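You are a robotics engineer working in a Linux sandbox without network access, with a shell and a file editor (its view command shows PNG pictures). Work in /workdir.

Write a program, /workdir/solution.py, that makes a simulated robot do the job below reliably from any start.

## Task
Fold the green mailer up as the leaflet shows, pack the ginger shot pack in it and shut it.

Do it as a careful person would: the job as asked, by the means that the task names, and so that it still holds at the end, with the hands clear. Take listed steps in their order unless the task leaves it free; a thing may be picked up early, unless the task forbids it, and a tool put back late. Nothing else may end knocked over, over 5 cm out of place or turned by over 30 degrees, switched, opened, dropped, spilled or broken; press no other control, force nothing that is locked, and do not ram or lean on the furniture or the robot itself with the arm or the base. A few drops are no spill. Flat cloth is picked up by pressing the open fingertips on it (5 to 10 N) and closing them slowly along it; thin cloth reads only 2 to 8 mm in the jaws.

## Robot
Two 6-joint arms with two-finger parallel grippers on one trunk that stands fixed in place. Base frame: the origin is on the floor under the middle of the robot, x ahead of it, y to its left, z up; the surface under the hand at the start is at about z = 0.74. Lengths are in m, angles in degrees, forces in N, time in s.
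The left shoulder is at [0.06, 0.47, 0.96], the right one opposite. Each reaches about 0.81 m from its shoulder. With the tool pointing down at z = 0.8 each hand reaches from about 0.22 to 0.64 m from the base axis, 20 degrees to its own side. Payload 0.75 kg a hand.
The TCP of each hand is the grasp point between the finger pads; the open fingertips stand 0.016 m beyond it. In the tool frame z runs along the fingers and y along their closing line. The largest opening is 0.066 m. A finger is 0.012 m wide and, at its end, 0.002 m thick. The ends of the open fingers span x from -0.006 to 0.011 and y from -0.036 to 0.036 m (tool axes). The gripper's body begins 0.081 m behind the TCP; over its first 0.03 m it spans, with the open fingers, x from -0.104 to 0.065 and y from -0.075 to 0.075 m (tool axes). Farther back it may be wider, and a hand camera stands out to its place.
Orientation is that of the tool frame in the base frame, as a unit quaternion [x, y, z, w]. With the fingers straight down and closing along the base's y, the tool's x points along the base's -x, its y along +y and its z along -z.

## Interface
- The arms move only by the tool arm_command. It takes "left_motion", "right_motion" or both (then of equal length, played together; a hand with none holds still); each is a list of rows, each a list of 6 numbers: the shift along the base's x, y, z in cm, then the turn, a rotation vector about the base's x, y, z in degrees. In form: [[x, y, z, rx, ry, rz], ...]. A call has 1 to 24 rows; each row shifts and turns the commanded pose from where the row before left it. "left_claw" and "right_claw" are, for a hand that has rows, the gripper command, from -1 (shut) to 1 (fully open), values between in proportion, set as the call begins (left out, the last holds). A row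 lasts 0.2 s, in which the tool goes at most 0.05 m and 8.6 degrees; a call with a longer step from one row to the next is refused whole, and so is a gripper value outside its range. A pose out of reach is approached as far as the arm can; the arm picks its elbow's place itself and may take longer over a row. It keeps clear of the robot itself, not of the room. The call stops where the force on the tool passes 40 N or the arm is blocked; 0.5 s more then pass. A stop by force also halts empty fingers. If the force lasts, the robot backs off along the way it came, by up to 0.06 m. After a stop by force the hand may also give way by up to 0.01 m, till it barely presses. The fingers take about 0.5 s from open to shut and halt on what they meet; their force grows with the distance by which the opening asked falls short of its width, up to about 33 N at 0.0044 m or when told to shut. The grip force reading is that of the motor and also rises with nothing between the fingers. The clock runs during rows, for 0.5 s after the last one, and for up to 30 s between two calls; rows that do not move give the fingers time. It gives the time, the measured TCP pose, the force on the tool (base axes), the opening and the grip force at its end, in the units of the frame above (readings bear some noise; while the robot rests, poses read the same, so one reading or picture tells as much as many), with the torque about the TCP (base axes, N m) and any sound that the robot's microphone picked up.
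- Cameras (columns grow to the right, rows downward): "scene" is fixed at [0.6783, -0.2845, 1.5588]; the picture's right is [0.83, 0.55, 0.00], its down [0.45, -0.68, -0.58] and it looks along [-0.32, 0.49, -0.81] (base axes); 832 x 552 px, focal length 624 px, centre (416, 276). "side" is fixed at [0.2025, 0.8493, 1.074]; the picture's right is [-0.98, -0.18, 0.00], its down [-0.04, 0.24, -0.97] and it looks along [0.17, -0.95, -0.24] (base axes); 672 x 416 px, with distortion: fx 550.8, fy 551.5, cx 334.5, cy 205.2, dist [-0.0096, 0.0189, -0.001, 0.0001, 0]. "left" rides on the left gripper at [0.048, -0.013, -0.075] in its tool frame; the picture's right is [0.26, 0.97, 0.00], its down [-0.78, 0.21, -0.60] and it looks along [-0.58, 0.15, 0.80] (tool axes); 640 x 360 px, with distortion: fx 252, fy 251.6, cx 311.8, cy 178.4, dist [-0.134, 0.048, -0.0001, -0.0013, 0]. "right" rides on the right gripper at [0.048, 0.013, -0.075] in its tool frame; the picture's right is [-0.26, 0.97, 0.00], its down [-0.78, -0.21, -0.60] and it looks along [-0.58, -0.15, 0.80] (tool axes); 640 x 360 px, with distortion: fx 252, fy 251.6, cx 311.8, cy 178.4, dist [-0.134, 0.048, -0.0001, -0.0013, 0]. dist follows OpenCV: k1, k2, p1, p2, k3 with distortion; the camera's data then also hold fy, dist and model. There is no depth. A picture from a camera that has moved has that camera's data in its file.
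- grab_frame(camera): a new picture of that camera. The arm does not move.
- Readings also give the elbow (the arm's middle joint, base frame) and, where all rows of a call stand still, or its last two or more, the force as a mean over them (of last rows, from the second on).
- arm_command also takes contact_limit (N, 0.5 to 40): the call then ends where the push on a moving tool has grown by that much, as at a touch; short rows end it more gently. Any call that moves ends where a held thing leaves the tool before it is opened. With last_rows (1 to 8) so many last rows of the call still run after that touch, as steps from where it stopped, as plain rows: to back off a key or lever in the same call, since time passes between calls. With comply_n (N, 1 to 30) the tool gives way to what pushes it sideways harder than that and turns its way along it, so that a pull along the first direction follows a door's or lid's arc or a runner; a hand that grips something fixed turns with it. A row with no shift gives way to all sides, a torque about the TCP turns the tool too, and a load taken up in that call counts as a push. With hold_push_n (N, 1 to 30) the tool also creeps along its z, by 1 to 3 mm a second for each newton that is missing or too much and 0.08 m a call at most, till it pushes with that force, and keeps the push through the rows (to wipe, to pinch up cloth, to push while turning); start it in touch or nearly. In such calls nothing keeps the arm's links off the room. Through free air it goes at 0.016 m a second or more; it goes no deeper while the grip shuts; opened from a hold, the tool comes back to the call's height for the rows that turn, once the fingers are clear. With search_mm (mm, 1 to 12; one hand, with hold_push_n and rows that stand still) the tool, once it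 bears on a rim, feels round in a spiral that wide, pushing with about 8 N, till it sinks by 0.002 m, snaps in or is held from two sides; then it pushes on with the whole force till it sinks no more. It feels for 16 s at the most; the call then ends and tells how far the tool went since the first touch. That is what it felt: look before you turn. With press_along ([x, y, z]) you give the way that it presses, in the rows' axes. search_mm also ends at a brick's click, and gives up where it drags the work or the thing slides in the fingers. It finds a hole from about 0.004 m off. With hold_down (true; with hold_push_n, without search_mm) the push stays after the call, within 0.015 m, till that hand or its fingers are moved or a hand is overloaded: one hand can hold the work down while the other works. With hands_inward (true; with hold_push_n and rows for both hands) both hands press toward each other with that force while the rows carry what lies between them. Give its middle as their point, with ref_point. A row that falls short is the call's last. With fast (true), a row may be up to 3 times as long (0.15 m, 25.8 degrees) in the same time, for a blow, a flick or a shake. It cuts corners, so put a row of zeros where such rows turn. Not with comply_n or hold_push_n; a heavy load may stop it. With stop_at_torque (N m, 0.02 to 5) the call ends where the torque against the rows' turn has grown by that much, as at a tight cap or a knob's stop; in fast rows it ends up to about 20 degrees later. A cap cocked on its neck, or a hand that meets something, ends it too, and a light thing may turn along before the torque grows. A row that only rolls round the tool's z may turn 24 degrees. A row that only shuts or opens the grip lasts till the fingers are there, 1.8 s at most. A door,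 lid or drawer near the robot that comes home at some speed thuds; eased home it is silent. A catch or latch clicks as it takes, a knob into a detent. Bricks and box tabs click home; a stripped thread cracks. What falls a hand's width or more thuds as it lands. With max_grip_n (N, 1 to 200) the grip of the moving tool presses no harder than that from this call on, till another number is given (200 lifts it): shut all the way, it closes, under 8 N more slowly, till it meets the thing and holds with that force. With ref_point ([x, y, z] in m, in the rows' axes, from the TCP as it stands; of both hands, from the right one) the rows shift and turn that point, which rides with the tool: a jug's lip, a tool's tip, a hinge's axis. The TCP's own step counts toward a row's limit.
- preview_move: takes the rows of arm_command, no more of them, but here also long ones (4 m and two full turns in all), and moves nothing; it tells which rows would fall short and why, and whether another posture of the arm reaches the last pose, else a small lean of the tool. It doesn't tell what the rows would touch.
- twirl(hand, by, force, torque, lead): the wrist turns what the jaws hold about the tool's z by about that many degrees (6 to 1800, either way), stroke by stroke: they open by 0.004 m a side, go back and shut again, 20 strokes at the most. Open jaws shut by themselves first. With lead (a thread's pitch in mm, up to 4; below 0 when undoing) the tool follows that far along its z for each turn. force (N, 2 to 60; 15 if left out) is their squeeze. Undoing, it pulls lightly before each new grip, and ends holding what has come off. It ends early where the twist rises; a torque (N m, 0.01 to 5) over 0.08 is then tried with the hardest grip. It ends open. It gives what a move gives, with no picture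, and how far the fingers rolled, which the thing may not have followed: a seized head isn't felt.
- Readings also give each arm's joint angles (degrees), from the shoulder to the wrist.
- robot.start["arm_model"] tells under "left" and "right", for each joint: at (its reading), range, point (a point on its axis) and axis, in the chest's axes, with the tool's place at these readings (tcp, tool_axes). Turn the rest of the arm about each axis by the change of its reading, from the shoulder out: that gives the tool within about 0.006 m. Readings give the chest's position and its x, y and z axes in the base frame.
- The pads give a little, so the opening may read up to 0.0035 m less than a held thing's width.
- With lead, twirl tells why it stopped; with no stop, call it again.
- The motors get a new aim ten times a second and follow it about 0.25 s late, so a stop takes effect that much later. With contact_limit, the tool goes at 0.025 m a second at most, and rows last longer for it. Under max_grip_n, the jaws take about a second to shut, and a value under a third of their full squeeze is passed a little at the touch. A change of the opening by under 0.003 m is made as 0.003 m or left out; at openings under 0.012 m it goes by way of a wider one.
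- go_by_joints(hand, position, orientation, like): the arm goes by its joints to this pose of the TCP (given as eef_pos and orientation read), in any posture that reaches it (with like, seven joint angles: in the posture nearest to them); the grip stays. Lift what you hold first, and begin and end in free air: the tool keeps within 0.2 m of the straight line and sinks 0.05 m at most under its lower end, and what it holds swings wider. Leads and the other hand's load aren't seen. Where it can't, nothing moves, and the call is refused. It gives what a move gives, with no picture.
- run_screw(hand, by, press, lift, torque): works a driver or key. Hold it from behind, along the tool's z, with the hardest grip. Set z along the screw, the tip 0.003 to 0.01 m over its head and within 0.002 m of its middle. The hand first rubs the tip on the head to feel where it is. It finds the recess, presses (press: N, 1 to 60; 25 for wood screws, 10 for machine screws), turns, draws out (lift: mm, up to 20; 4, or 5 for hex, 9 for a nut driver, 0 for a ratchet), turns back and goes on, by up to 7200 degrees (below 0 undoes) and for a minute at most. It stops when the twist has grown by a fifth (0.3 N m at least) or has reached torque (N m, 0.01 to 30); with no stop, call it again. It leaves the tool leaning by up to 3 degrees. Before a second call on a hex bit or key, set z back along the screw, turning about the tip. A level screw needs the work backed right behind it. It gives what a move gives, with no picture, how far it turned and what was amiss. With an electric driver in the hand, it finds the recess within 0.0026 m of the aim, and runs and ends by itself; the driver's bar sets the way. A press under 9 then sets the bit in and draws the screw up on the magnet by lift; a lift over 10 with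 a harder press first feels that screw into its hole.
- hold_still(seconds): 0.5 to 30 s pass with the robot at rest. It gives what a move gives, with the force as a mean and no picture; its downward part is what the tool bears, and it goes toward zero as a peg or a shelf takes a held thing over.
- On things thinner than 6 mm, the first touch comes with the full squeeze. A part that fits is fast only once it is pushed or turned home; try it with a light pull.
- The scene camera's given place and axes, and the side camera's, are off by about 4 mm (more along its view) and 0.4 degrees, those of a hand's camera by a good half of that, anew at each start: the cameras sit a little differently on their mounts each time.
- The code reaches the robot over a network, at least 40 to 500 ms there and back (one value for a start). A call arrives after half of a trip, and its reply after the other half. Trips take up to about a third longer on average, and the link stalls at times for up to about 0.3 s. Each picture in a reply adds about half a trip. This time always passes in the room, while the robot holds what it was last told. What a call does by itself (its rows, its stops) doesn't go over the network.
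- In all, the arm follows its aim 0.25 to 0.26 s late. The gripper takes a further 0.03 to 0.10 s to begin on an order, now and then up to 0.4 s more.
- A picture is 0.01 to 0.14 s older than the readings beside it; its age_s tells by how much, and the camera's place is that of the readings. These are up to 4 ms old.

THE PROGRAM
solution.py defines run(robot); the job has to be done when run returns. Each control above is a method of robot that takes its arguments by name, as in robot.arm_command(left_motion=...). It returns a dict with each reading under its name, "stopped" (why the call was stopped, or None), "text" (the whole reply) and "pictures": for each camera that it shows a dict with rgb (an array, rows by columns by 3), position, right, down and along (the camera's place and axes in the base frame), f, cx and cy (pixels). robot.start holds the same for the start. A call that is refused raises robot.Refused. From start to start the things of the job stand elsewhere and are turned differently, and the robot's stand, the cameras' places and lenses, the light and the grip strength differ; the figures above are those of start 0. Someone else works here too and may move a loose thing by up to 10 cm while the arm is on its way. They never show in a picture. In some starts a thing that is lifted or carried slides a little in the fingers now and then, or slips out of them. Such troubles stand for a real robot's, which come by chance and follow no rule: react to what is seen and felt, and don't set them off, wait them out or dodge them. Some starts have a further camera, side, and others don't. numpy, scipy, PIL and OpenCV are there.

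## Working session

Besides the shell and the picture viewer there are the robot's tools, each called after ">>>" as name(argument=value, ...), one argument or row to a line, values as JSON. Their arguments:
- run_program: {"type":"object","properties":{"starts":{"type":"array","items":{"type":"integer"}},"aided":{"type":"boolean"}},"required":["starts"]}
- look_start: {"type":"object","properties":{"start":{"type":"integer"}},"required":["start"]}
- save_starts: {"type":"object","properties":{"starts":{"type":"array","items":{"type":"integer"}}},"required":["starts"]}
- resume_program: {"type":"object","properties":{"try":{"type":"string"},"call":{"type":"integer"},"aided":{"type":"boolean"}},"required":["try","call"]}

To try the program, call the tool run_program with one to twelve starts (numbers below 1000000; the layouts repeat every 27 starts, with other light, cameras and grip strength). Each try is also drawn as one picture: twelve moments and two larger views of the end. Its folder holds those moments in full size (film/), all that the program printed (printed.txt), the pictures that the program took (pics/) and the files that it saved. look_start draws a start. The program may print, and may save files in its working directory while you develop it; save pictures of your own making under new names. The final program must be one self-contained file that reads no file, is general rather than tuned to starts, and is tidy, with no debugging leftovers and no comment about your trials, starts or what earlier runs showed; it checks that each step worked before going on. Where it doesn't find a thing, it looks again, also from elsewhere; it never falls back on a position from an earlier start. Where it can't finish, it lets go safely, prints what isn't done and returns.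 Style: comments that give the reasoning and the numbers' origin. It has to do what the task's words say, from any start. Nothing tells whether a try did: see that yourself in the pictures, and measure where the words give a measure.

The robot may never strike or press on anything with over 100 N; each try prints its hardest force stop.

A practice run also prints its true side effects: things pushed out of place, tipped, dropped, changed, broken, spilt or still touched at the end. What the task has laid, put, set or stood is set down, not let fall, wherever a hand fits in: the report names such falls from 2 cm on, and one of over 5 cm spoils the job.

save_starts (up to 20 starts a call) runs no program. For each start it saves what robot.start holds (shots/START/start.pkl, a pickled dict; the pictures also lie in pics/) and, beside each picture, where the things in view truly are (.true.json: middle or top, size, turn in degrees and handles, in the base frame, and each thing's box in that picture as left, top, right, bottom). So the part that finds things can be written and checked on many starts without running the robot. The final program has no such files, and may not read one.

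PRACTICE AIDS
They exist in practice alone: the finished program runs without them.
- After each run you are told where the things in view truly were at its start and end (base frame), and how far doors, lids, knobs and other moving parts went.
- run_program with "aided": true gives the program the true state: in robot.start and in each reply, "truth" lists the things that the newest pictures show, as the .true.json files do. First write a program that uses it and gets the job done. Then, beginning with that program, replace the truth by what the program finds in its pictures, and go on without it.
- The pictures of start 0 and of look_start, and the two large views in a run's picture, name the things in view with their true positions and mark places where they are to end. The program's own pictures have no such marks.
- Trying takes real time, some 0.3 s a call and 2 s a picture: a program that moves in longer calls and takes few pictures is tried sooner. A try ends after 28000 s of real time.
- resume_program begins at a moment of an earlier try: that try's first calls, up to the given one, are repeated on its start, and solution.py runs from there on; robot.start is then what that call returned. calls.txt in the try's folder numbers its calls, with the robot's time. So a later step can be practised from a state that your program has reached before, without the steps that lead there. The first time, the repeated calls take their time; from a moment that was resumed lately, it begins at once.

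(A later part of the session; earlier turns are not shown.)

```bash
cd /workdir; cat tools/pp.py; python3 tools/pp.py runs/102_start456 555_right 559_right 561_right 573_right 581_right 603_right 609_right 615_right 626_right; sed -n '505,680p' runs/102_start456/calls.txt | cut -c1-170
```

```text
import sys,cv2,numpy as np
d=sys.argv[1]; names=sys.argv[2:]
ims=[cv2.resize(cv2.imread(f'{d}/pics/{n}.png'),(640,360) if 'scene' not in n else (543,360)) for n in names]
ims=[np.pad(i,((0,0),(0,640-i.shape[1]),(0,0))) for i in ims]
if len(ims)%2: ims.append(ims[0]*0)
cv2.imwrite('/workdir/view/a.png',np.vstack([np.hstack(ims[i:i+2]) for i in range(0,len(ims),2)]))
505 903.2 s grab_frame
506 903.4 s grab_frame
507 907.8 s arm_command
508 909.6 s arm_command
509 911.0 s arm_command
510 912.4 s arm_command
511 915.0 s arm_command
512 917.0 s arm_command
513 918.6 s arm_command
514 920.2 s arm_command
515 922.2 s arm_command
516 924.2 s arm_command
517 929.5 s arm_command
518 929.6 s grab_frame
519 929.8 s grab_frame
520 929.9 s grab_frame
521 932.2 s arm_command
522 935.3 s arm_command
523 935.4 s grab_frame
524 937.1 s arm_command
525 937.2 s grab_frame
526 938.9 s arm_command
527 941.3 s arm_command
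528 942.7 s arm_command
529 946.3 s arm_command
530 949.8 s arm_command
531 952.2 s arm_command
532 954.0 s arm_command
533 955.4 s arm_command
534 957.2 s arm_command
535 958.8 s arm_command
536 958.9 s grab_frame
537 959.1 s grab_frame
538 959.3 s grab_frame
539 961.9 s arm_command
540 963.3 s arm_command
541 965.3 s arm_command
542 970.1 s arm_command
543 971.9 s arm_command
544 972.0 s grab_frame
545 972.2 s grab_frame
546 972.3 s grab_frame
547 974.5 s arm_command
548 975.9 s arm_command
549 979.5 s arm_command
550 981.7 s arm_command
551 983.1 s arm_command
552 985.0 s arm_command
553 985.9 s arm_command
554 986.9 s arm_command
555 987.9 s arm_command
556 988.9 s arm_command
557 989.9 s arm_command
558 991.5 s arm_command
559 993.4 s arm_command
560 995.1 s arm_command
561 997.0 s arm_command
562 1001.8 s arm_command
563 1003.8 s arm_command
564 1005.2 s arm_command
565 1007.6 s arm_command
566 1007.7 s grab_frame
567 1007.9 s grab_frame
568 1008.0 s grab_frame
569 1010.7 s arm_command
570 1012.1 s arm_command
571 1014.1 s arm_command
572 1014.2 s grab_frame
573 1014.3 s grab_frame
574 1014.5 s grab_frame
575 1017.9 s arm_command
576 1020.9 s arm_command
577 1023.2 s arm_command
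578 1023.3 s grab_frame
579 1023.5 s grab_frame
580 1023.7 s grab_frame
581 1025.7 s arm_command
582 1027.1 s arm_command
583 1028.3 s arm_command
584 1029.3 s arm_command
585 1030.9 s arm_command
586 1032.9 s arm_command
587 1034.9 s arm_command
588 1040.3 s arm_command
589 1040.4 s grab_frame
590 1040.6 s grab_frame
591 1040.8 s grab_frame
592 1042.8 s arm_command
593 1044.2 s arm_command
594 1044.3 s grab_frame
595 1044.5 s grab_frame
596 1044.6 s grab_frame
597 1046.2 s arm_command
598 1048.8 s arm_command
599 1050.2 s arm_command
600 1051.8 s arm_command
601 1051.9 s grab_frame
602 1052.1 s grab_frame
603 1052.2 s grab_frame
604 1055.8 s arm_command
605 1057.7 s arm_command
606 1059.0 s arm_command
607 1063.1 s arm_command
608 1064.7 s arm_command
609 1066.1 s arm_command
610 1071.7 s hold_still
611 1074.1 s arm_command
612 1076.1 s arm_command
613 1077.7 s arm_command
614 1078.9 s arm_command
615 1080.9 s arm_command
616 1082.7 s arm_command
617 1086.2 s arm_command
618 1086.2 s grab_frame
619 1086.4 s grab_frame
620 1086.5 s grab_frame
621 1088.5 s arm_command
622 1089.9 s arm_command
623 1090.0 s grab_frame
624 1090.2 s grab_frame
625 1090.3 s grab_frame
626 1091.9 s arm_command
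627 1094.5 s arm_command
628 1095.9 s arm_command
629 1097.5 s arm_command
630 1097.6 s grab_frame
631 1097.8 s grab_frame
632 1097.9 s grab_frame
633 1101.5 s arm_command
634 1103.3 s arm_command
635 1104.7 s arm_command
636 1108.7 s arm_command
637 1110.3 s arm_command
638 1111.7 s arm_command
639 1112.9 s arm_command
640 1114.5 s arm_command
641 1115.7 s arm_command
642 1117.7 s arm_command
643 1120.7 s arm_command
644 1125.2 s arm_command
645 1130.8 s hold_still
646 1134.3 s arm_command
647 1135.8 s arm_command
648 1138.0 s arm_command
649 1139.5 s arm_command
650 1143.0 s arm_command
651 1143.0 s grab_frame
652 1143.2 s grab_frame
653 1143.4 s grab_frame
654 1146.5 s arm_command
655 1148.2 s arm_command
656 1149.2 s arm_command
657 1150.8 s arm_command
658 1150.8 s grab_frame
659 1151.0 s grab_frame
660 1151.2 s grab_frame
661 1153.7 s arm_command
662 1155.3 s arm_command
663 1157.7 s arm_command
664 1160.5 s arm_command
665 1161.7 s arm_command
666 1166.5 s arm_command
667 1169.4 s arm_command
668 1170.5 s arm_command
669 1171.9 s arm_command
670 1174.0 s arm_command
671 1178.8 s arm_command
672 1179.8 s arm_command
673 1181.2 s arm_command
674 1184.0 s arm_command
675 1185.4 s arm_command
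676 1189.6 s arm_command
677 1190.6 s arm_command
678 1192.2 s arm_command
679 1194.6 s arm_command
680 1196.2 s arm_command
```

```bash
cd /workdir; python3 tools/pp.py runs/102_start456 573_right 581_right 609_right 603_right 660_left 667_right 666_left 668_scene 2>&1 | tail -2; ls runs/102_start456; ls runs/102_start456/pics | sed -n '/^5[5-9]/p' | tr '\n' ' '; cat runs/102_start456/pics/573_right.json
```

```text
cv2.error: OpenCV(4.12.0) /io/opencv/modules/imgproc/src/resize.cpp:4208: error: (-215:Assertion failed) !ssize.empty() in function 'resize'

calls.txt
film
film.png
pics
printed.txt
solution.py
554_left.json 554_left.png 555_right.json 555_right.png 556_scene.json 556_scene.png 559_right.json 559_right.png 561_right.json 561_right.png 572_left.json 572_left.png 573_right.json 573_right.png 574_scene.json 574_scene.png 580_left.json 580_left.png 581_right.json 581_right.png 582_scene.json 582_scene.png {"position": [0.3045, -0.0861, 0.9243], "right": [-0.9465, 0.2136, -0.2419], "down": [0.0104, 0.7694, 0.6387], "along": [0.3226, 0.602, -0.7305], "f": 252.0, "cx": 311.8, "cy": 178.4, "fy": 251.6, "dist": [-0.134, 0.048, -0.0001, -0.0013, 0], "model": "radial", "age_s": 0.021}
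```

```bash
cd /workdir; python3 tools/pp.py runs/102_start456 573_right 609_right 615_right 614_left 688_right 687_left 695_right 694_left 2>&1 | tail -2
```

```text
(no output)
```

View /workdir/view/a.png

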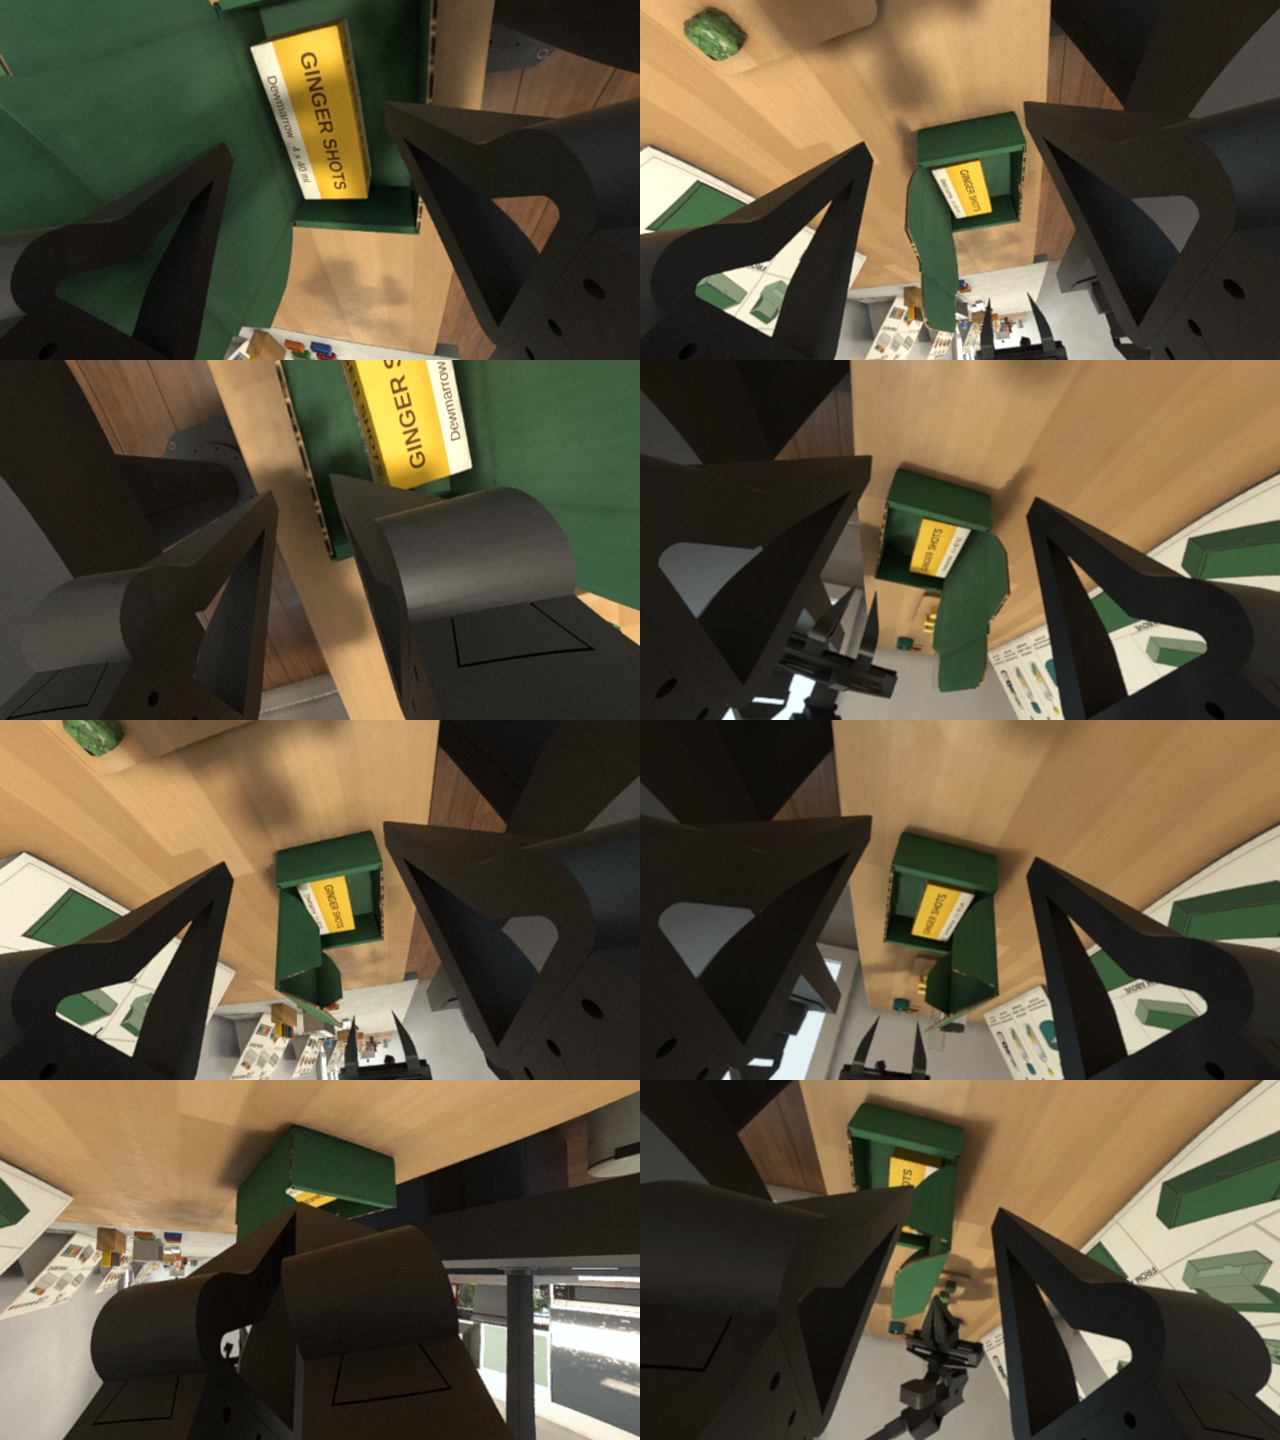

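```bash
cd /workdir; cat > solution.py <<'E'
def run(robot):
    r = robot.grab_frame(camera="scene")
    for t in r.get("truth", []):
        if "mailer" in str(t.get("name", "")) or "ginger" in str(t.get("name", "")):
            print(t)
E
python3 tools/pp.py runs/102_start456 581_right 580_left 603_right 602_left 626_right 625_left
```

```text
(no output)
```

View /workdir/view/a.png

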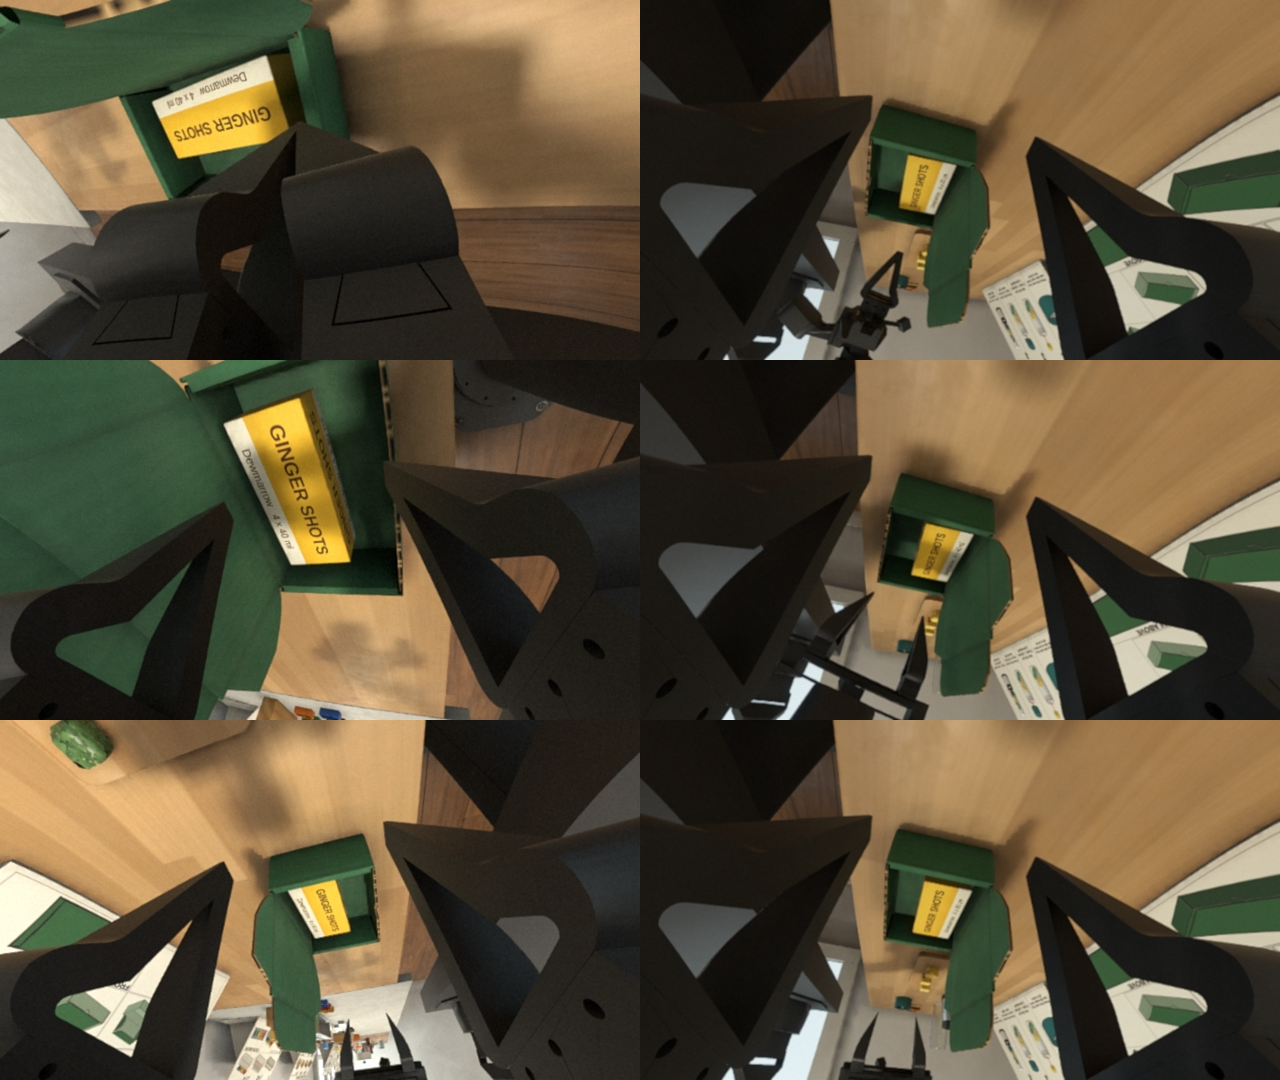

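>>> resume_program(
  try="102_start456",
  call=538,
  aided=true,
)

```text
start 456: the program ran to its end; ended at 960 s after 1 calls; force stops 0; side effects: none; picture: runs/103_start456/film.png
truly, at the start (base frame, m): green mailer middle [0.367, 0.115, 0.741], turned -74.0 degrees; ginger shot pack middle [0.508, -0.115, 0.758], turned 46.0 degrees; green mailer inside top [0.371, 0.116, 0.743], turned -74.0 degrees; green mailer left wall top middle [0.33, 0.25, 0.741], turned to 0.0 degrees (shut 90.0, open 0.0); green mailer left back ear middle [0.411, 0.239, 0.741], turned to 0.0 degrees (shut 90.0, open 0.0); green mailer left inner wall middle [0.322, 0.276, 0.741], turned to 0.0 degrees (shut 90.0, open 0.0); green mailer left outer wall middle [0.337, 0.223, 0.741], turned to -0.0 degrees (shut 90.0, open 0.0); green mailer right front ear middle [0.323, -0.009, 0.741], turned to -0.0 degrees (shut 90.0, open 0.0); green mailer right inner wall middle [0.412, -0.046, 0.741], turned to 0.0 degrees (shut 90.0, open 0.0); green mailer right wall top middle [0.405, -0.02, 0.741], turned to 0.0 degrees (shut 90.0, open 0.0); green mailer right outer wall middle [0.397, 0.007, 0.741], turned to 0.0 degrees (shut 90.0, open 0.0); green mailer left lid wing middle [0.489, 0.247, 0.741], turned to 0.0 degrees (shut 90.0, open 0.0); green mailer left front ear middle [0.266, 0.198, 0.741], turned to -0.0 degrees (shut 90.0, open 0.0); green mailer back wall middle [0.441, 0.136, 0.741], turned to -0.0 degrees (shut 90.0, open 0.0); green mailer right back ear middle [0.468, 0.032, 0.741], turned to 0.0 degrees (shut 90.0, open 0.0); green mailer lid middle [0.513, 0.156, 0.741], turned to -0.0 degrees (shut 90.0, open 0.0)
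truly, at the end (base frame, m): green mailer middle [0.34, -0.007, 0.741], turned -93.0 degrees; ginger shot pack middle [0.357, -0.006, 0.761], turned 90.0 degrees; green mailer inside top [0.344, -0.007, 0.743], turned -93.0 degrees; green mailer lid middle [0.395, -0.01, 0.84], turned to -1.1 degrees (shut 90.0, open 0.0); green mailer tuck flap middle [0.396, -0.01, 0.912], turned to 0.9 degrees (shut 90.0, open 0.0); green mailer right wall top middle [0.336, -0.092, 0.789], turned to 94.5 degrees (shut 90.0, open 0.0); green mailer right lid wing middle [0.389, -0.104, 0.842], turned to 1.4 degrees (shut 90.0, open 0.0); green mailer right inner wall middle [0.336, -0.088, 0.765], turned to 84.6 degrees (shut 90.0, open 0.0); green mailer front wall middle [0.288, -0.004, 0.765], turned to 89.6 degrees (shut 90.0, open 0.0); green mailer right outer wall middle [0.335, -0.095, 0.766], turned to 89.4 degrees (shut 90.0, open 0.0); green mailer back wall middle [0.393, -0.01, 0.766], turned to 89.4 degrees (shut 90.0, open 0.0); green mailer right front ear middle [0.306, -0.09, 0.764], turned to 89.4 degrees (shut 90.0, open 0.0); green mailer right back ear middle [0.366, -0.094, 0.764], turned to 89.4 degrees (shut 90.0, open 0.0); green mailer left wall top middle [0.345, 0.078, 0.789], turned to 93.8 degrees (shut 90.0, open 0.0); green mailer left lid wing middle [0.399, 0.084, 0.842], turned to 1.2 degrees (shut 90.0, open 0.0); green mailer left inner wall middle [0.345, 0.074, 0.765], turned to 85.4 degrees (shut 90.0, open 0.0)
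truly, parts that move: green mailer left wall top turns from 90 (shut) to 0 (open) degrees: 0 at the start, 0 to 99.7 on the way, 93.8 at the end; green mailer left back ear turns from 90 (shut) to 0 (open) degrees: 0 at the start, -21.1 to 146.5 on the way, 89.4 at the end; green mailer left inner wall turns from 90 (shut) to 0 (open) degrees: 0 at the start, 0 to 100.2 on the way, 85.4 at the end; green mailer left outer wall turns from 90 (shut) to 0 (open) degrees: -0 at the start, -0 to 90.6 on the way, 89.4 at the end; green mailer right front ear turns from 90 (shut) to 0 (open) degrees: -0 at the start, -14 to 149.4 on the way, 89.4 at the end; green mailer right inner wall turns from 90 (shut) to 0 (open) degrees: 0 at the start, 0 to 100 on the way, 84.6 at the end; green mailer right wall top turns from 90 (shut) to 0 (open) degrees: 0 at the start, -0.2 to 99.1 on the way, 94.5 at the end; green mailer right outer wall turns from 90 (shut) to 0 (open) degrees: 0 at the start, 0 to 90.5 on the way, 89.4 at the end
r tuck flap', 'centre': [0.396, -0.01, 0.912], 'handles': [[0.397, -0.01, 0.924]], 'moves': 'turns', 'axis': [-0.05, -1.0, 0.0], 'pivot': [0.396, -0.01, 0.891], 'now': 0.9, 'shut_open': [90.0, 0.0]}
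{'name': 'green mailer right wall top', 'centre': [0.336, -0.092, 0.789], 'moves': 'turns', 'axis': [-1.0, 0.05, 0.0], 'pivot': [0.335, -0.096, 0.789], 'now': 94.5, 'shut_open': [90.0, 0.0]}
{'name': 'green mailer right lid wing', 'centre': [0.389, -0.104, 0.842], 'handles': [[0.388, -0.118, 0.853]], 'moves': 'turns', 'axis': [-0.03, 0.0, -1.0], 'pivot': [0.39, -0.087, 0.839], 'now': 1.4, 'shut_open': [90.0, 0.0]}
{'name': 'green mailer right inner wall', 'centre': [0.336, -0.088, 0.765], 'handles': [[0.336, -0.088, 0.75]], 'moves': 'turns', 'axis': [-1.0, 0.05, 0.0], 'pivot': [0.336, -0.089, 0.789], 'now': 84.6, 'shut_open': [90.0, 0.0]}
{'name': 'green mailer front wall', 'centre': [0.288, -0.004, 0.765], 'moves': 'turns', 'axis': [0.05, 1.0, 0.0], 'pivot': [0.288, -0.004, 0.741], 'now': 89.6, 'shut_open': [90.0, 0.0]}
{'name': 'green mailer right outer wall', 'centre': [0.335, -0.095, 0.766], 'moves': 'turns', 'axis': [-1.0, 0.05, 0.0], 'pivot': [0.335, -0.095, 0.741], 'now': 89.4, 'shut_open': [90.0, 0.0]}
{'name': 'green mailer back wall', 'centre': [0.393, -0.01, 0.766], 'moves': 'turns', 'axis': [-0.05, -1.0, 0.0], 'pivot': [0.393, -0.01, 0.741], 'now': 89.4, 'shut_open': [90.0, 0.0]}
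{'name': 'green mailer right front ear', 'centre': [0.306, -0.09, 0.764], 'handles': [[0.323, -0.091, 0.761]], 'moves': 'turns', 'axis': [-0.01, 0.0, 1.0], 'pivot': [0.283, -0.089, 0.766], 'now': 89.4, 'shut_open': [90.0, 0.0]}
{'name': 'green mailer right back ear', 'centre': [0.366, -0.094, 0.764], 'handles': [[0.348, -0.093, 0.761]], 'moves': 'turns', 'axis': [-0.01, 0.0, -1.0], 'pivot': [0.388, -0.095, 0.766], 'now': 89.4, 'shut_open': [90.0, 0.0]}
{'name': 'green mailer left wall top', 'centre': [0.345, 0.078, 0.789], 'moves': 'turns', 'axis': [1.0, -0.05, 0.0], 'pivot': [0.345, 0.082, 0.789], 'now': 93.8, 'shut_open': [90.0, 0.0]}
{'name': 'green mailer left lid wing', 'centre': [0.399, 0.084, 0.842], 'handles': [[0.4, 0.098, 0.853]], 'moves': 'turns', 'axis': [0.03, 0.0, 1.0], 'pivot': [0.399, 0.067, 0.839], 'now': 1.2, 'shut_open': [90.0, 0.0]}
{'name': 'green mailer left inner wall', 'centre': [0.345, 0.074, 0.765], 'handles': [[0.345, 0.074, 0.75]], 'moves': 'turns', 'axis': [1.0, -0.05, 0.0], 'pivot': [0.345, 0.075, 0.789], 'now': 85.4, 'shut_open': [90.0, 0.0]}
```

```bash
cd /workdir; cat > solution.py <<'E'
import numpy as np
def run(robot):
    r = robot.grab_frame(camera="scene")
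    T = {t["name"]: t for t in r.get("truth", [])}
    print(T.get("green mailer"), T.get("ginger shot pack"))
E
```

```text
(no output)
```

>>> resume_program(
  try="102_start456",
  call=568,
  aided=true,
)

```text
start 456: the program ran to its end; ended at 1008 s after 1 calls; force stops 0; side effects: none; picture: runs/104_start456/film.png
truly, at the start (base frame, m): green mailer middle [0.367, 0.115, 0.741], turned -74.0 degrees; ginger shot pack middle [0.508, -0.115, 0.758], turned 46.0 degrees; green mailer inside top [0.371, 0.116, 0.743], turned -74.0 degrees; green mailer left wall top middle [0.33, 0.25, 0.741], turned to 0.0 degrees (shut 90.0, open 0.0); green mailer left back ear middle [0.411, 0.239, 0.741], turned to 0.0 degrees (shut 90.0, open 0.0); green mailer left inner wall middle [0.322, 0.276, 0.741], turned to 0.0 degrees (shut 90.0, open 0.0); green mailer left outer wall middle [0.337, 0.223, 0.741], turned to -0.0 degrees (shut 90.0, open 0.0); green mailer right front ear middle [0.323, -0.009, 0.741], turned to -0.0 degrees (shut 90.0, open 0.0); green mailer right inner wall middle [0.412, -0.046, 0.741], turned to 0.0 degrees (shut 90.0, open 0.0); green mailer right wall top middle [0.405, -0.02, 0.741], turned to 0.0 degrees (shut 90.0, open 0.0); green mailer right outer wall middle [0.397, 0.007, 0.741], turned to 0.0 degrees (shut 90.0, open 0.0); green mailer left lid wing middle [0.489, 0.247, 0.741], turned to 0.0 degrees (shut 90.0, open 0.0); green mailer left front ear middle [0.266, 0.198, 0.741], turned to -0.0 degrees (shut 90.0, open 0.0); green mailer back wall middle [0.441, 0.136, 0.741], turned to -0.0 degrees (shut 90.0, open 0.0); green mailer right back ear middle [0.468, 0.032, 0.741], turned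 to 0.0 degrees (shut 90.0, open 0.0); green mailer lid middle [0.513, 0.156, 0.741], turned to -0.0 degrees (shut 90.0, open 0.0)
truly, at the end (base frame, m): green mailer middle [0.34, -0.008, 0.741], turned -93.0 degrees; ginger shot pack middle [0.356, -0.008, 0.761], turned 90.0 degrees; green mailer inside top [0.344, -0.009, 0.743], turned -93.0 degrees; green mailer lid middle [0.394, -0.012, 0.84], turned to -1.1 degrees (shut 90.0, open 0.0); green mailer right wall top middle [0.334, -0.093, 0.789], turned to 94.5 degrees (shut 90.0, open 0.0); green mailer front wall middle [0.287, -0.005, 0.765], turned to 89.6 degrees (shut 90.0, open 0.0); green mailer right lid wing middle [0.388, -0.105, 0.842], turned to 1.4 degrees (shut 90.0, open 0.0); green mailer tuck flap middle [0.396, -0.012, 0.912], turned to 0.9 degrees (shut 90.0, open 0.0); green mailer right inner wall middle [0.335, -0.09, 0.765], turned to 84.6 degrees (shut 90.0, open 0.0); green mailer right front ear middle [0.304, -0.091, 0.764], turned to 89.4 degrees (shut 90.0, open 0.0); green mailer right outer wall middle [0.334, -0.097, 0.766], turned to 89.4 degrees (shut 90.0, open 0.0); green mailer back wall middle [0.392, -0.011, 0.766], turned to 89.4 degrees (shut 90.0, open 0.0); green mailer left wall top middle [0.345, 0.077, 0.789], turned to 93.8 degrees (shut 90.0, open 0.0); green mailer left inner wall middle [0.345, 0.073, 0.765], turned to 85.4 degrees (shut 90.0, open 0.0); green mailer left front ear middle [0.315, 0.079, 0.764], turned to 89.4 degrees (shut 90.0, open 0.0); green mailer left lid wing middle [0.399, 0.082, 0.842], turned to 1.2 degrees (shut 90.0, open 0.0)
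truly, parts that move: green mailer left wall top turns from 90 (shut) to 0 (open) degrees: 0 at the start, 0 to 93.8 on the way, 93.8 at the end; green mailer left back ear turns from 90 (shut) to 0 (open) degrees: 0 at the start, 0 to 89.4 on the way, 89.4 at the end; green mailer left inner wall turns from 90 (shut) to 0 (open) degrees: 0 at the start, 0 to 85.4 on the way, 85.4 at the end; green mailer left outer wall turns from 90 (shut) to 0 (open) degrees: -0 at the start, -0 to 89.4 on the way, 89.4 at the end; green mailer right front ear turns from 90 (shut) to 0 (open) degrees: -0 at the start, -0 to 89.5 on the way, 89.4 at the end; green mailer right inner wall turns from 90 (shut) to 0 (open) degrees: 0 at the start, 0 to 84.6 on the way, 84.6 at the end; green mailer right wall top turns from 90 (shut) to 0 (open) degrees: 0 at the start, 0 to 94.5 on the way, 94.5 at the end; green mailer right outer wall turns from 90 (shut) to 0 (open) degrees: 0 at the start, 0 to 89.8 on the way, 89.4 at the end
{'name': 'green mailer', 'centre': [0.34, -0.008, 0.741], 'size': [0.176, 0.105, 0.003], 'yaw': -93.0, 'tilt': 0, 'foot_top_z': [0.74, 0.743]} {'name': 'ginger shot pack', 'centre': [0.356, -0.008, 0.761], 'size': [0.125, 0.054, 0.036], 'yaw': 90.0, 'tilt': 0, 'foot_top_z': [0.743, 0.779]}
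```

>>> resume_program(
  try="102_start456",
  call=653,
  aided=true,
)

```text
start 456: the program ran to its end; ended at 1144 s after 1 calls; force stops 0; side effects: none; picture: runs/105_start456/film.png
truly, at the start (base frame, m): green mailer middle [0.367, 0.115, 0.741], turned -74.0 degrees; ginger shot pack middle [0.508, -0.115, 0.758], turned 46.0 degrees; green mailer inside top [0.371, 0.116, 0.743], turned -74.0 degrees; green mailer left wall top middle [0.33, 0.25, 0.741], turned to 0.0 degrees (shut 90.0, open 0.0); green mailer left back ear middle [0.411, 0.239, 0.741], turned to 0.0 degrees (shut 90.0, open 0.0); green mailer left inner wall middle [0.322, 0.276, 0.741], turned to 0.0 degrees (shut 90.0, open 0.0); green mailer left outer wall middle [0.337, 0.223, 0.741], turned to -0.0 degrees (shut 90.0, open 0.0); green mailer right front ear middle [0.323, -0.009, 0.741], turned to -0.0 degrees (shut 90.0, open 0.0); green mailer right inner wall middle [0.412, -0.046, 0.741], turned to 0.0 degrees (shut 90.0, open 0.0); green mailer right wall top middle [0.405, -0.02, 0.741], turned to 0.0 degrees (shut 90.0, open 0.0); green mailer right outer wall middle [0.397, 0.007, 0.741], turned to 0.0 degrees (shut 90.0, open 0.0); green mailer left lid wing middle [0.489, 0.247, 0.741], turned to 0.0 degrees (shut 90.0, open 0.0); green mailer left front ear middle [0.266, 0.198, 0.741], turned to -0.0 degrees (shut 90.0, open 0.0); green mailer back wall middle [0.441, 0.136, 0.741], turned to -0.0 degrees (shut 90.0, open 0.0); green mailer right back ear middle [0.468, 0.032, 0.741], turned to 0.0 degrees (shut 90.0, open 0.0); green mailer lid middle [0.513, 0.156, 0.741], turned to -0.0 degrees (shut 90.0, open 0.0)
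truly, at the end (base frame, m): green mailer middle [0.363, 0.003, 0.741], turned -91.0 degrees; ginger shot pack middle [0.375, -0.002, 0.761], turned 89.0 degrees; green mailer right lid wing middle [0.4, -0.071, 0.842], turned to 103.6 degrees (shut 90.0, open 0.0); green mailer left lid wing middle [0.402, 0.076, 0.842], turned to 102.0 degrees (shut 90.0, open 0.0); pineapple cube middle [0.41, -0.275, 0.764], turned -111.0 degrees; green mailer left wall top middle [0.365, 0.088, 0.789], turned to 93.7 degrees (shut 90.0, open 0.0); green mailer right wall top middle [0.361, -0.082, 0.789], turned to 94.4 degrees (shut 90.0, open 0.0); green mailer left outer wall middle [0.365, 0.092, 0.766], turned to 89.4 degrees (shut 90.0, open 0.0); green mailer right outer wall middle [0.361, -0.085, 0.766], turned to 89.4 degrees (shut 90.0, open 0.0); green mailer left front ear middle [0.334, 0.089, 0.764], turned to 89.4 degrees (shut 90.0, open 0.0); green mailer left inner wall middle [0.364, 0.085, 0.765], turned to 85.4 degrees (shut 90.0, open 0.0); green mailer right inner wall middle [0.361, -0.078, 0.765], turned to 84.7 degrees (shut 90.0, open 0.0); green mailer right front ear middle [0.331, -0.081, 0.764], turned to 89.4 degrees (shut 90.0, open 0.0); green mailer left back ear middle [0.395, 0.088, 0.764], turned to 89.4 degrees (shut 90.0, open 0.0); kale wad middle [0.481, -0.25, 0.764], turned -85.0 degrees; pineapple cube middle [0.405, -0.335, 0.764], turned -97.0 degrees
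truly, parts that move: green mailer left wall top turns from 90 (shut) to 0 (open) degrees: 0 at the start, 0 to 93.8 on the way, 93.7 at the end; green mailer left back ear turns from 90 (shut) to 0 (open) degrees: 0 at the start, 0 to 89.4 on the way, 89.4 at the end; green mailer left inner wall turns from 90 (shut) to 0 (open) degrees: 0 at the start, 0 to 85.4 on the way, 85.4 at the end; green mailer left outer wall turns from 90 (shut) to 0 (open) degrees: -0 at the start, -0 to 89.4 on the way, 89.4 at the end; green mailer right front ear turns from 90 (shut) to 0 (open) degrees: -0 at the start, -0 to 89.4 on the way, 89.4 at the end; green mailer right inner wall turns from 90 (shut) to 0 (open) degrees: 0 at the start, 0 to 84.7 on the way, 84.7 at the end; green mailer right wall top turns from 90 (shut) to 0 (open) degrees: 0 at the start, 0 to 94.5 on the way, 94.4 at the end; green mailer right outer wall turns from 90 (shut) to 0 (open) degrees: 0 at the start, 0 to 89.4 on the way, 89.4 at the end
{'name': 'green mailer', 'centre': [0.363, 0.003, 0.741], 'size': [0.176, 0.105, 0.003], 'yaw': -91.0, 'tilt': 0, 'foot_top_z': [0.74, 0.743]} {'name': 'ginger shot pack', 'centre': [0.375, -0.002, 0.761], 'size': [0.125, 0.054, 0.036], 'yaw': 89.0, 'tilt': 0, 'foot_top_z': [0.743, 0.779]}
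```

>>> resume_program(
  try="102_start456",
  call=591,
  aided=true,
)

```text
start 456: the program ran to its end; ended at 1041 s after 1 calls; force stops 0; side effects: none; picture: runs/106_start456/film.png
truly, at the start (base frame, m): green mailer middle [0.367, 0.115, 0.741], turned -74.0 degrees; ginger shot pack middle [0.508, -0.115, 0.758], turned 46.0 degrees; green mailer inside top [0.371, 0.116, 0.743], turned -74.0 degrees; green mailer left wall top middle [0.33, 0.25, 0.741], turned to 0.0 degrees (shut 90.0, open 0.0); green mailer left back ear middle [0.411, 0.239, 0.741], turned to 0.0 degrees (shut 90.0, open 0.0); green mailer left inner wall middle [0.322, 0.276, 0.741], turned to 0.0 degrees (shut 90.0, open 0.0); green mailer left outer wall middle [0.337, 0.223, 0.741], turned to -0.0 degrees (shut 90.0, open 0.0); green mailer right front ear middle [0.323, -0.009, 0.741], turned to -0.0 degrees (shut 90.0, open 0.0); green mailer right inner wall middle [0.412, -0.046, 0.741], turned to 0.0 degrees (shut 90.0, open 0.0); green mailer right wall top middle [0.405, -0.02, 0.741], turned to 0.0 degrees (shut 90.0, open 0.0); green mailer right outer wall middle [0.397, 0.007, 0.741], turned to 0.0 degrees (shut 90.0, open 0.0); green mailer left lid wing middle [0.489, 0.247, 0.741], turned to 0.0 degrees (shut 90.0, open 0.0); green mailer left front ear middle [0.266, 0.198, 0.741], turned to -0.0 degrees (shut 90.0, open 0.0); green mailer back wall middle [0.441, 0.136, 0.741], turned to -0.0 degrees (shut 90.0, open 0.0); green mailer right back ear middle [0.468, 0.032, 0.741], turned to 0.0 degrees (shut 90.0, open 0.0); green mailer lid middle [0.513, 0.156, 0.741], turned to -0.0 degrees (shut 90.0, open 0.0)
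truly, at the end (base frame, m): green mailer middle [0.358, 0.0, 0.741], turned -90.0 degrees; ginger shot pack middle [0.372, -0.005, 0.761], turned 91.0 degrees; green mailer left lid wing middle [0.412, 0.095, 0.842], turned to 1.2 degrees (shut 90.0, open 0.0); green mailer right lid wing middle [0.413, -0.093, 0.842], turned to 1.3 degrees (shut 90.0, open 0.0); pineapple cube middle [0.41, -0.275, 0.764], turned -111.0 degrees; green mailer left wall top middle [0.358, 0.085, 0.789], turned to 93.8 degrees (shut 90.0, open 0.0); green mailer right wall top middle [0.359, -0.085, 0.789], turned to 94.5 degrees (shut 90.0, open 0.0); green mailer left outer wall middle [0.358, 0.089, 0.766], turned to 89.4 degrees (shut 90.0, open 0.0); green mailer right outer wall middle [0.359, -0.088, 0.766], turned to 89.4 degrees (shut 90.0, open 0.0); green mailer left front ear middle [0.327, 0.085, 0.764], turned to 89.4 degrees (shut 90.0, open 0.0); green mailer left inner wall middle [0.358, 0.082, 0.765], turned to 85.4 degrees (shut 90.0, open 0.0); green mailer right front ear middle [0.328, -0.085, 0.765], turned to 89.4 degrees (shut 90.0, open 0.0); green mailer right inner wall middle [0.359, -0.081, 0.765], turned to 84.7 degrees (shut 90.0, open 0.0); green mailer left back ear middle [0.388, 0.086, 0.764], turned to 89.4 degrees (shut 90.0, open 0.0); pineapple cube middle [0.405, -0.335, 0.764], turned -97.0 degrees; kale wad middle [0.481, -0.25, 0.764], turned -85.0 degrees
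truly, parts that move: green mailer left wall top turns from 90 (shut) to 0 (open) degrees: 0 at the start, 0 to 93.8 on the way, 93.8 at the end; green mailer left back ear turns from 90 (shut) to 0 (open) degrees: 0 at the start, 0 to 89.4 on the way, 89.4 at the end; green mailer left inner wall turns from 90 (shut) to 0 (open) degrees: 0 at the start, 0 to 85.4 on the way, 85.4 at the end; green mailer left outer wall turns from 90 (shut) to 0 (open) degrees: -0 at the start, -0 to 89.4 on the way, 89.4 at the end; green mailer right front ear turns from 90 (shut) to 0 (open) degrees: -0 at the start, -0 to 89.4 on the way, 89.4 at the end; green mailer right inner wall turns from 90 (shut) to 0 (open) degrees: 0 at the start, 0 to 84.7 on the way, 84.7 at the end; green mailer right wall top turns from 90 (shut) to 0 (open) degrees: 0 at the start, 0 to 94.5 on the way, 94.5 at the end; green mailer right outer wall turns from 90 (shut) to 0 (open) degrees: 0 at the start, 0 to 89.4 on the way, 89.4 at the end
{'name': 'green mailer', 'centre': [0.358, 0.0, 0.741], 'size': [0.176, 0.105, 0.003], 'yaw': -90.0, 'tilt': 0, 'foot_top_z': [0.74, 0.743]} {'name': 'ginger shot pack', 'centre': [0.372, -0.005, 0.761], 'size': [0.125, 0.054, 0.036], 'yaw': 91.0, 'tilt': 0, 'foot_top_z': [0.743, 0.779]}
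```

```bash
cd /workdir; cat src/p4_worker.py; cat tools/sol.sh tools/exps.sh
```

```text
# ---------------------------------------------------------------- moving and looking

Pose = namedtuple("Pose", "p R force")      # of a TCP in the base frame, with the force it exerts
Fit = namedtuple("Fit", "doubt mailer spread")
NO_FORCE = np.zeros(3)


class Worker:
    """Moves the hands relative to the mailer and keeps track of it."""

    REACH = 590     # shoulder to wrist; the links add up to 606

    def __init__(self, robot):
        self.robot = robot
        self.arms = {hand: Arm(robot.start, hand) for hand in SIDE}
        self.calibration = Calibration(self.arms)
        self.mailer = Mailer().at((340, 40, 0))
        self.last_seen = Mailer()                       # without what has been expected of it since
        self.spread = np.full(len(PANELS) - 1, 0.3)     # how well each crease's angle is known
        self.wood = {}      # its chroma in each camera
        self.views, self.clicks, self.last_moved = [], 0, RIGHT

    def call(self, name, **arguments):
        try:
            reply = getattr(self.robot, name)(**arguments)
        except self.robot.Refused as refusal:
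            for arm in self.arms.values():
                arm.restart()
            raise Trouble(f"the robot has refused a call ({refusal})") from refusal
        self.clicks += str(reply.get("heard", "")).count("click")
        if name != "grab_frame":
            for arm in self.arms.values():
                arm.read(reply)
        return reply

    def wait(self, seconds):
        self.call("hold_still", seconds=seconds)

    def at(self, hand, point, R, ref=TIP, force=NO_FORCE, frame=None):
        """The pose that puts the tool's point ref at a point of the mailer's (mirrored) frame."""
        frame = frame or self.mailer
        mirror = np.diag([1.0, SIDE[hand], 1.0])
        axes = frame.axes @ mirror
        return Pose(frame.centre + axes @ (np.asarray(point, float) - R @ ref), axes @ R @ mirror, axes @ force)

    def where(self, hand, ref=TIP):
        """Where the tool's point ref has truly got to, in the mailer's (mirrored) frame."""
        mirror = np.diag([1.0, SIDE[hand], 1.0])
        p, R = self.arms[hand].true(self.arms[hand].q)
        return mirror @ self.mailer.axes.T @ (p + R @ mirror @ ref - self.mailer.centre)

    def now(self, hand, shift=NO_FORCE, force=NO_FORCE):
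        """The pose last aimed for, shifted and with another force."""
        p, R = self.arms[hand].true(self.arms[hand].goal)
        axes = self.mailer.axes @ np.diag([1.0, SIDE[hand], 1.0])
        return Pose(p + axes @ shift, R, axes @ force)

    def reaches(self, hand, poses, spare=22):
        """Whether the arm gets to these poses with neither its elbow nor its wrist straight."""
        arm = self.arms[hand]
        try:
            postures = [arm.posture(p, R) for p, R, _ in poses]
        except OutOfReach:
            return False
        return all(arm.stretch(q) < self.REACH - spare and q[4] > rad(16) for q in postures)

    def clears(self, poses, mailer):
        """Whether the gripper's body stays off the card in these poses."""
        card = cKDTree(np.vstack([mailer.points(), *mailer.faces(mailer.centre + UP * 500)]))
        return all(card.query(BODY @ R.T + p)[0].min() > 25 for p, R, _ in poses)

    def move(self, hand, *poses, **options):
        self.move_together({hand: poses}, **options)

    def move_together(self, paths, step=15, turn=5, **options):
        """Straight lines through the poses, in rows of at most step mm, turn degrees and 4 N."""
        last = {hand: Pose(*self.arms[hand].true(self.arms[hand].goal), self.arms[hand].force) for hand in paths}
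        joints = {hand: [(self.arms[hand].goal, None)] for hand in paths}
        for targets in zip(*paths.values()):
            changes = [(b.p - a.p, logm(b.R @ a.R.T), b.force - a.force) for a, b in zip(last.values(), targets)]
            count = max(int(np.ceil(max(norm(p) / step, deg(norm(r)) / turn, norm(f) / 4, 0.5))) for p, r, f in changes)
            for hand, (p, r, f) in zip(paths, changes):
                arm, a = self.arms[hand], last[hand]
                for t in np.arange(1, count + 1) / count:
                    q = arm.check(arm.solve(a.p + p * t, expm(r * t) @ a.R, joints[hand][-1][0]))
                    joints[hand].append((q, a.force + f * t))
            last = dict(zip(paths, targets))
        self.play({hand: path[1:] for hand, path in joints.items()}, **options)

    def swing(self, poses, **options):
        """Go joint by joint through free air: the way to roll a wrist the long way round."""
        goals = {hand: self.arms[hand].posture(pose.p, pose.R) for hand, pose in poses.items()}
        count = 1 + int(max((deg(np.abs(q - self.arms[hand].goal)) / [3, 3, 4, 7, 7, 8]).max()
                            for hand, q in goals.items()))
        self.play({hand: [(q, NO_FORCE) for q in np.linspace(self.arms[hand].goal, goal, count + 1)[1:]]
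                   for hand, goal in goals.items()}, **options)

    def play(self, paths, opening=None, still=1, touching=False, carrying=False, **options):
        """Send joint paths as rows. Only moves that end touching nothing teach the arms' filters."""
        begun = {hand: self.arms[hand].goal for hand in paths}
        self.last_moved = next(iter(paths))
        steps = list(zip(*paths.values()))
        rows = []
        for step in steps + steps[-1:] * still:
            row = np.array([self.arms[hand].row(*target) for hand, target in zip(paths, step)])
            parts = 1 + int(max(norm(row[:, :3], axis=1).max() / 4.9, norm(row[:, 3:], axis=1).max() / 8.5))
            rows += [row / parts] * parts
        for hand, path in paths.items():
            arm = self.arms[hand]
            if opening is not None:
                arm.claw, options[hand + "_claw"] = opening, opening / FULL * 2 - 1
            arm.trail.append(([begun[hand]] + [q for q, _ in path], arm.claw))
        for chunk in np.array_split(np.round(rows, 5), -(-len(rows) // 24)):
            motions = {hand + "_motion": chunk[:, i].tolist() for i, hand in enumerate(paths)}
            stopped = self.call("arm_command", **motions, **options)["stopped"]
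            if stopped:
                # A stop takes the push out of both arms, also of the one that holds the work.
                holding = {hand: (arm.goal, arm.force) for hand, arm in self.arms.items() if hand not in paths}
                for arm in self.arms.values():
                    arm.restart()
                if "left the tool" not in stopped:
                    raise Trouble(stopped)
                if carrying:
                    self.arms[RIGHT].trail = []
                    raise Trouble("the pack has slipped out of the fingers")
                # Card that was only leaning on both fingers has come free: go on from here.
                for hand, (q, force) in holding.items():
                    self.play({hand: [(q, force * share) for share in (0.3, 0.65, 1)]}, touching=True)
                nearest = np.argmin([sum(norm(q - self.arms[hand].q) for hand, (q, _) in zip(paths, step))
                                     for step in steps])
                return self.play({hand: path[nearest:] for hand, path in paths.items()}, None, still, True)
        for hand in paths:
            arm = self.arms[hand]
            # The arm gives about 1.5 mm for each newton, so this is noticed well before a force stop.
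            if arm.astray() > 15:
                raise Trouble(f"the {hand} hand has not got to where it was sent")
            if not touching and not arm.force.any():
                arm.learn(np.abs(arm.goal - begun[hand]).max())
                _, y, z = self.where(hand)
                if z > 170 or y > 150 and z > 55:
                    arm.trail = []

    def grip(self, hand, opening, still=3, **options):
        """Set the fingers and give them time, letting go of any push."""
        self.move(hand, self.now(hand), opening=opening, still=still, touching=True, **options)

    def lean(self, hand, force):
        self.move(hand, self.now(hand, force=vec(*force)), touching=True)

    def post(self, hand, R=None):
        """Where a hand waits beside the mailer: clear of every fold, its camera on the work."""
        unturned = self.mailer.at((*self.mailer.pose[:2], 0))
        p, watching, _ = self.at(hand, (-10, 205, 135), tool(0, 18, 90), frame=unturned)
        R = watching if R is None else R
        return Pose(p + (watching - R) @ TIP, R, NO_FORCE)

    def enter(self, hand, *poses, opening=None):
        """From its post: turn the hand there, then go in."""
        self.swing({hand: self.post(hand, poses[0].R)}, opening=opening)
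        self.move(hand, *poses, step=28, turn=7)

    def leave(self, *hands):
        self.move_together({hand: [self.post(hand, self.now(hand).R)] for hand in hands}, step=28)
        self.swing({hand: self.post(hand) for hand in hands}, opening=FULL)

    def picture(self, name):
        picture = self.call("grab_frame", camera=name)["pictures"][name]
        arm = self.arms.get(name)
        if name not in self.wood:
            self.wood[name] = wood_chroma(picture["rgb"])
        view = View(name, picture, self.wood[name], arm.q if arm else None, arm.fingers() if arm else ())
        view.position, view.axes = self.calibration.camera(view)
        view.slack = Calibration.SLOP * (2 if name in SIDE and self.arms[name].force.any() else 0.7)
        return view

    def expect(self, name, angle, spread):
        self.mailer[name], self.spread[INDEX[name] - 1] = angle, spread

    def look(self, shift=4):
        """Fit the mailer to new pictures; it is expected within about shift mm of where it was.

        If that fits badly, it may have been moved; if that is not it either, any fold may have changed.
        """
        self.views = views = [self.picture(name) for name in (LEFT, RIGHT, "scene")]
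        placed = [(view.position, view.axes) for view in views]
        best = Fit(1, self.mailer, self.spread)
        searches = ((2 * shift, 2 * shift, 0), 0, 0.025), ((130, 130, 45), 0, 0.05), ((30, 30, 10), 15, 0)
        for extent, loose, enough in searches:
            for view, place in zip(views, placed):
                view.position, view.axes = place
            spread = np.maximum(self.spread, loose)
            guess = find_mailer(views, self.mailer.at(best.mailer.pose), extent) if extent[0] > 8 else self.mailer
            swept = sweep_creases(views, guess, spread, self.last_seen)
            mailer, covariance = fit(views, guess, np.r_[shift, shift, shift / 2, spread], swept)
            left = np.maximum(2 * np.sqrt(np.diag(covariance))[3:len(mailer.state)], 1.5)
            found = Fit(doubt(views, mailer), mailer, np.minimum(spread, left))
            if found.doubt < best.doubt * 0.6:
                best = found
            if best.doubt < enough:
                break
        if best.doubt > 0.12:
            raise Trouble("the mailer is not seen as it should be")
        self.mailer, self.spread, self.last_seen = best.mailer, best.spread, Mailer(best.mailer.state)


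#!/bin/bash
# sol.sh first last [run]  : dev solution; with run, resumes from that run's state_<first>.pkl
/workdir/tools/build.sh
st="None"; [ -n "$3" ] && d=$(ls -d /workdir/runs/$3* | tail -1) && st="'$d/state_$1.pkl'" && echo $d $(grep "^== $1 " $d/log.txt)
cat > /workdir/solution.py <<F
import sys; sys.path.insert(0,'/workdir/tools')
from dev import *
def run(robot): run_dev(robot,$1,$2,$st)
F
#!/bin/bash
# exps.sh run:state run:state ... <<< "body using j"
/workdir/tools/build.sh
L=""; for x in "$@"; do d=$(ls -d /workdir/runs/${x%%:*} | tail -1); L="$L'$d/state_${x##*:}.pkl',"; done
{ echo "import sys; sys.path.insert(0,'/workdir/tools')"; echo "from dev import *"; echo "def body(j):"; sed 's/^/    /'; echo "def run(robot): run_any(robot,[$L],body)"; } > /workdir/solution.py
```

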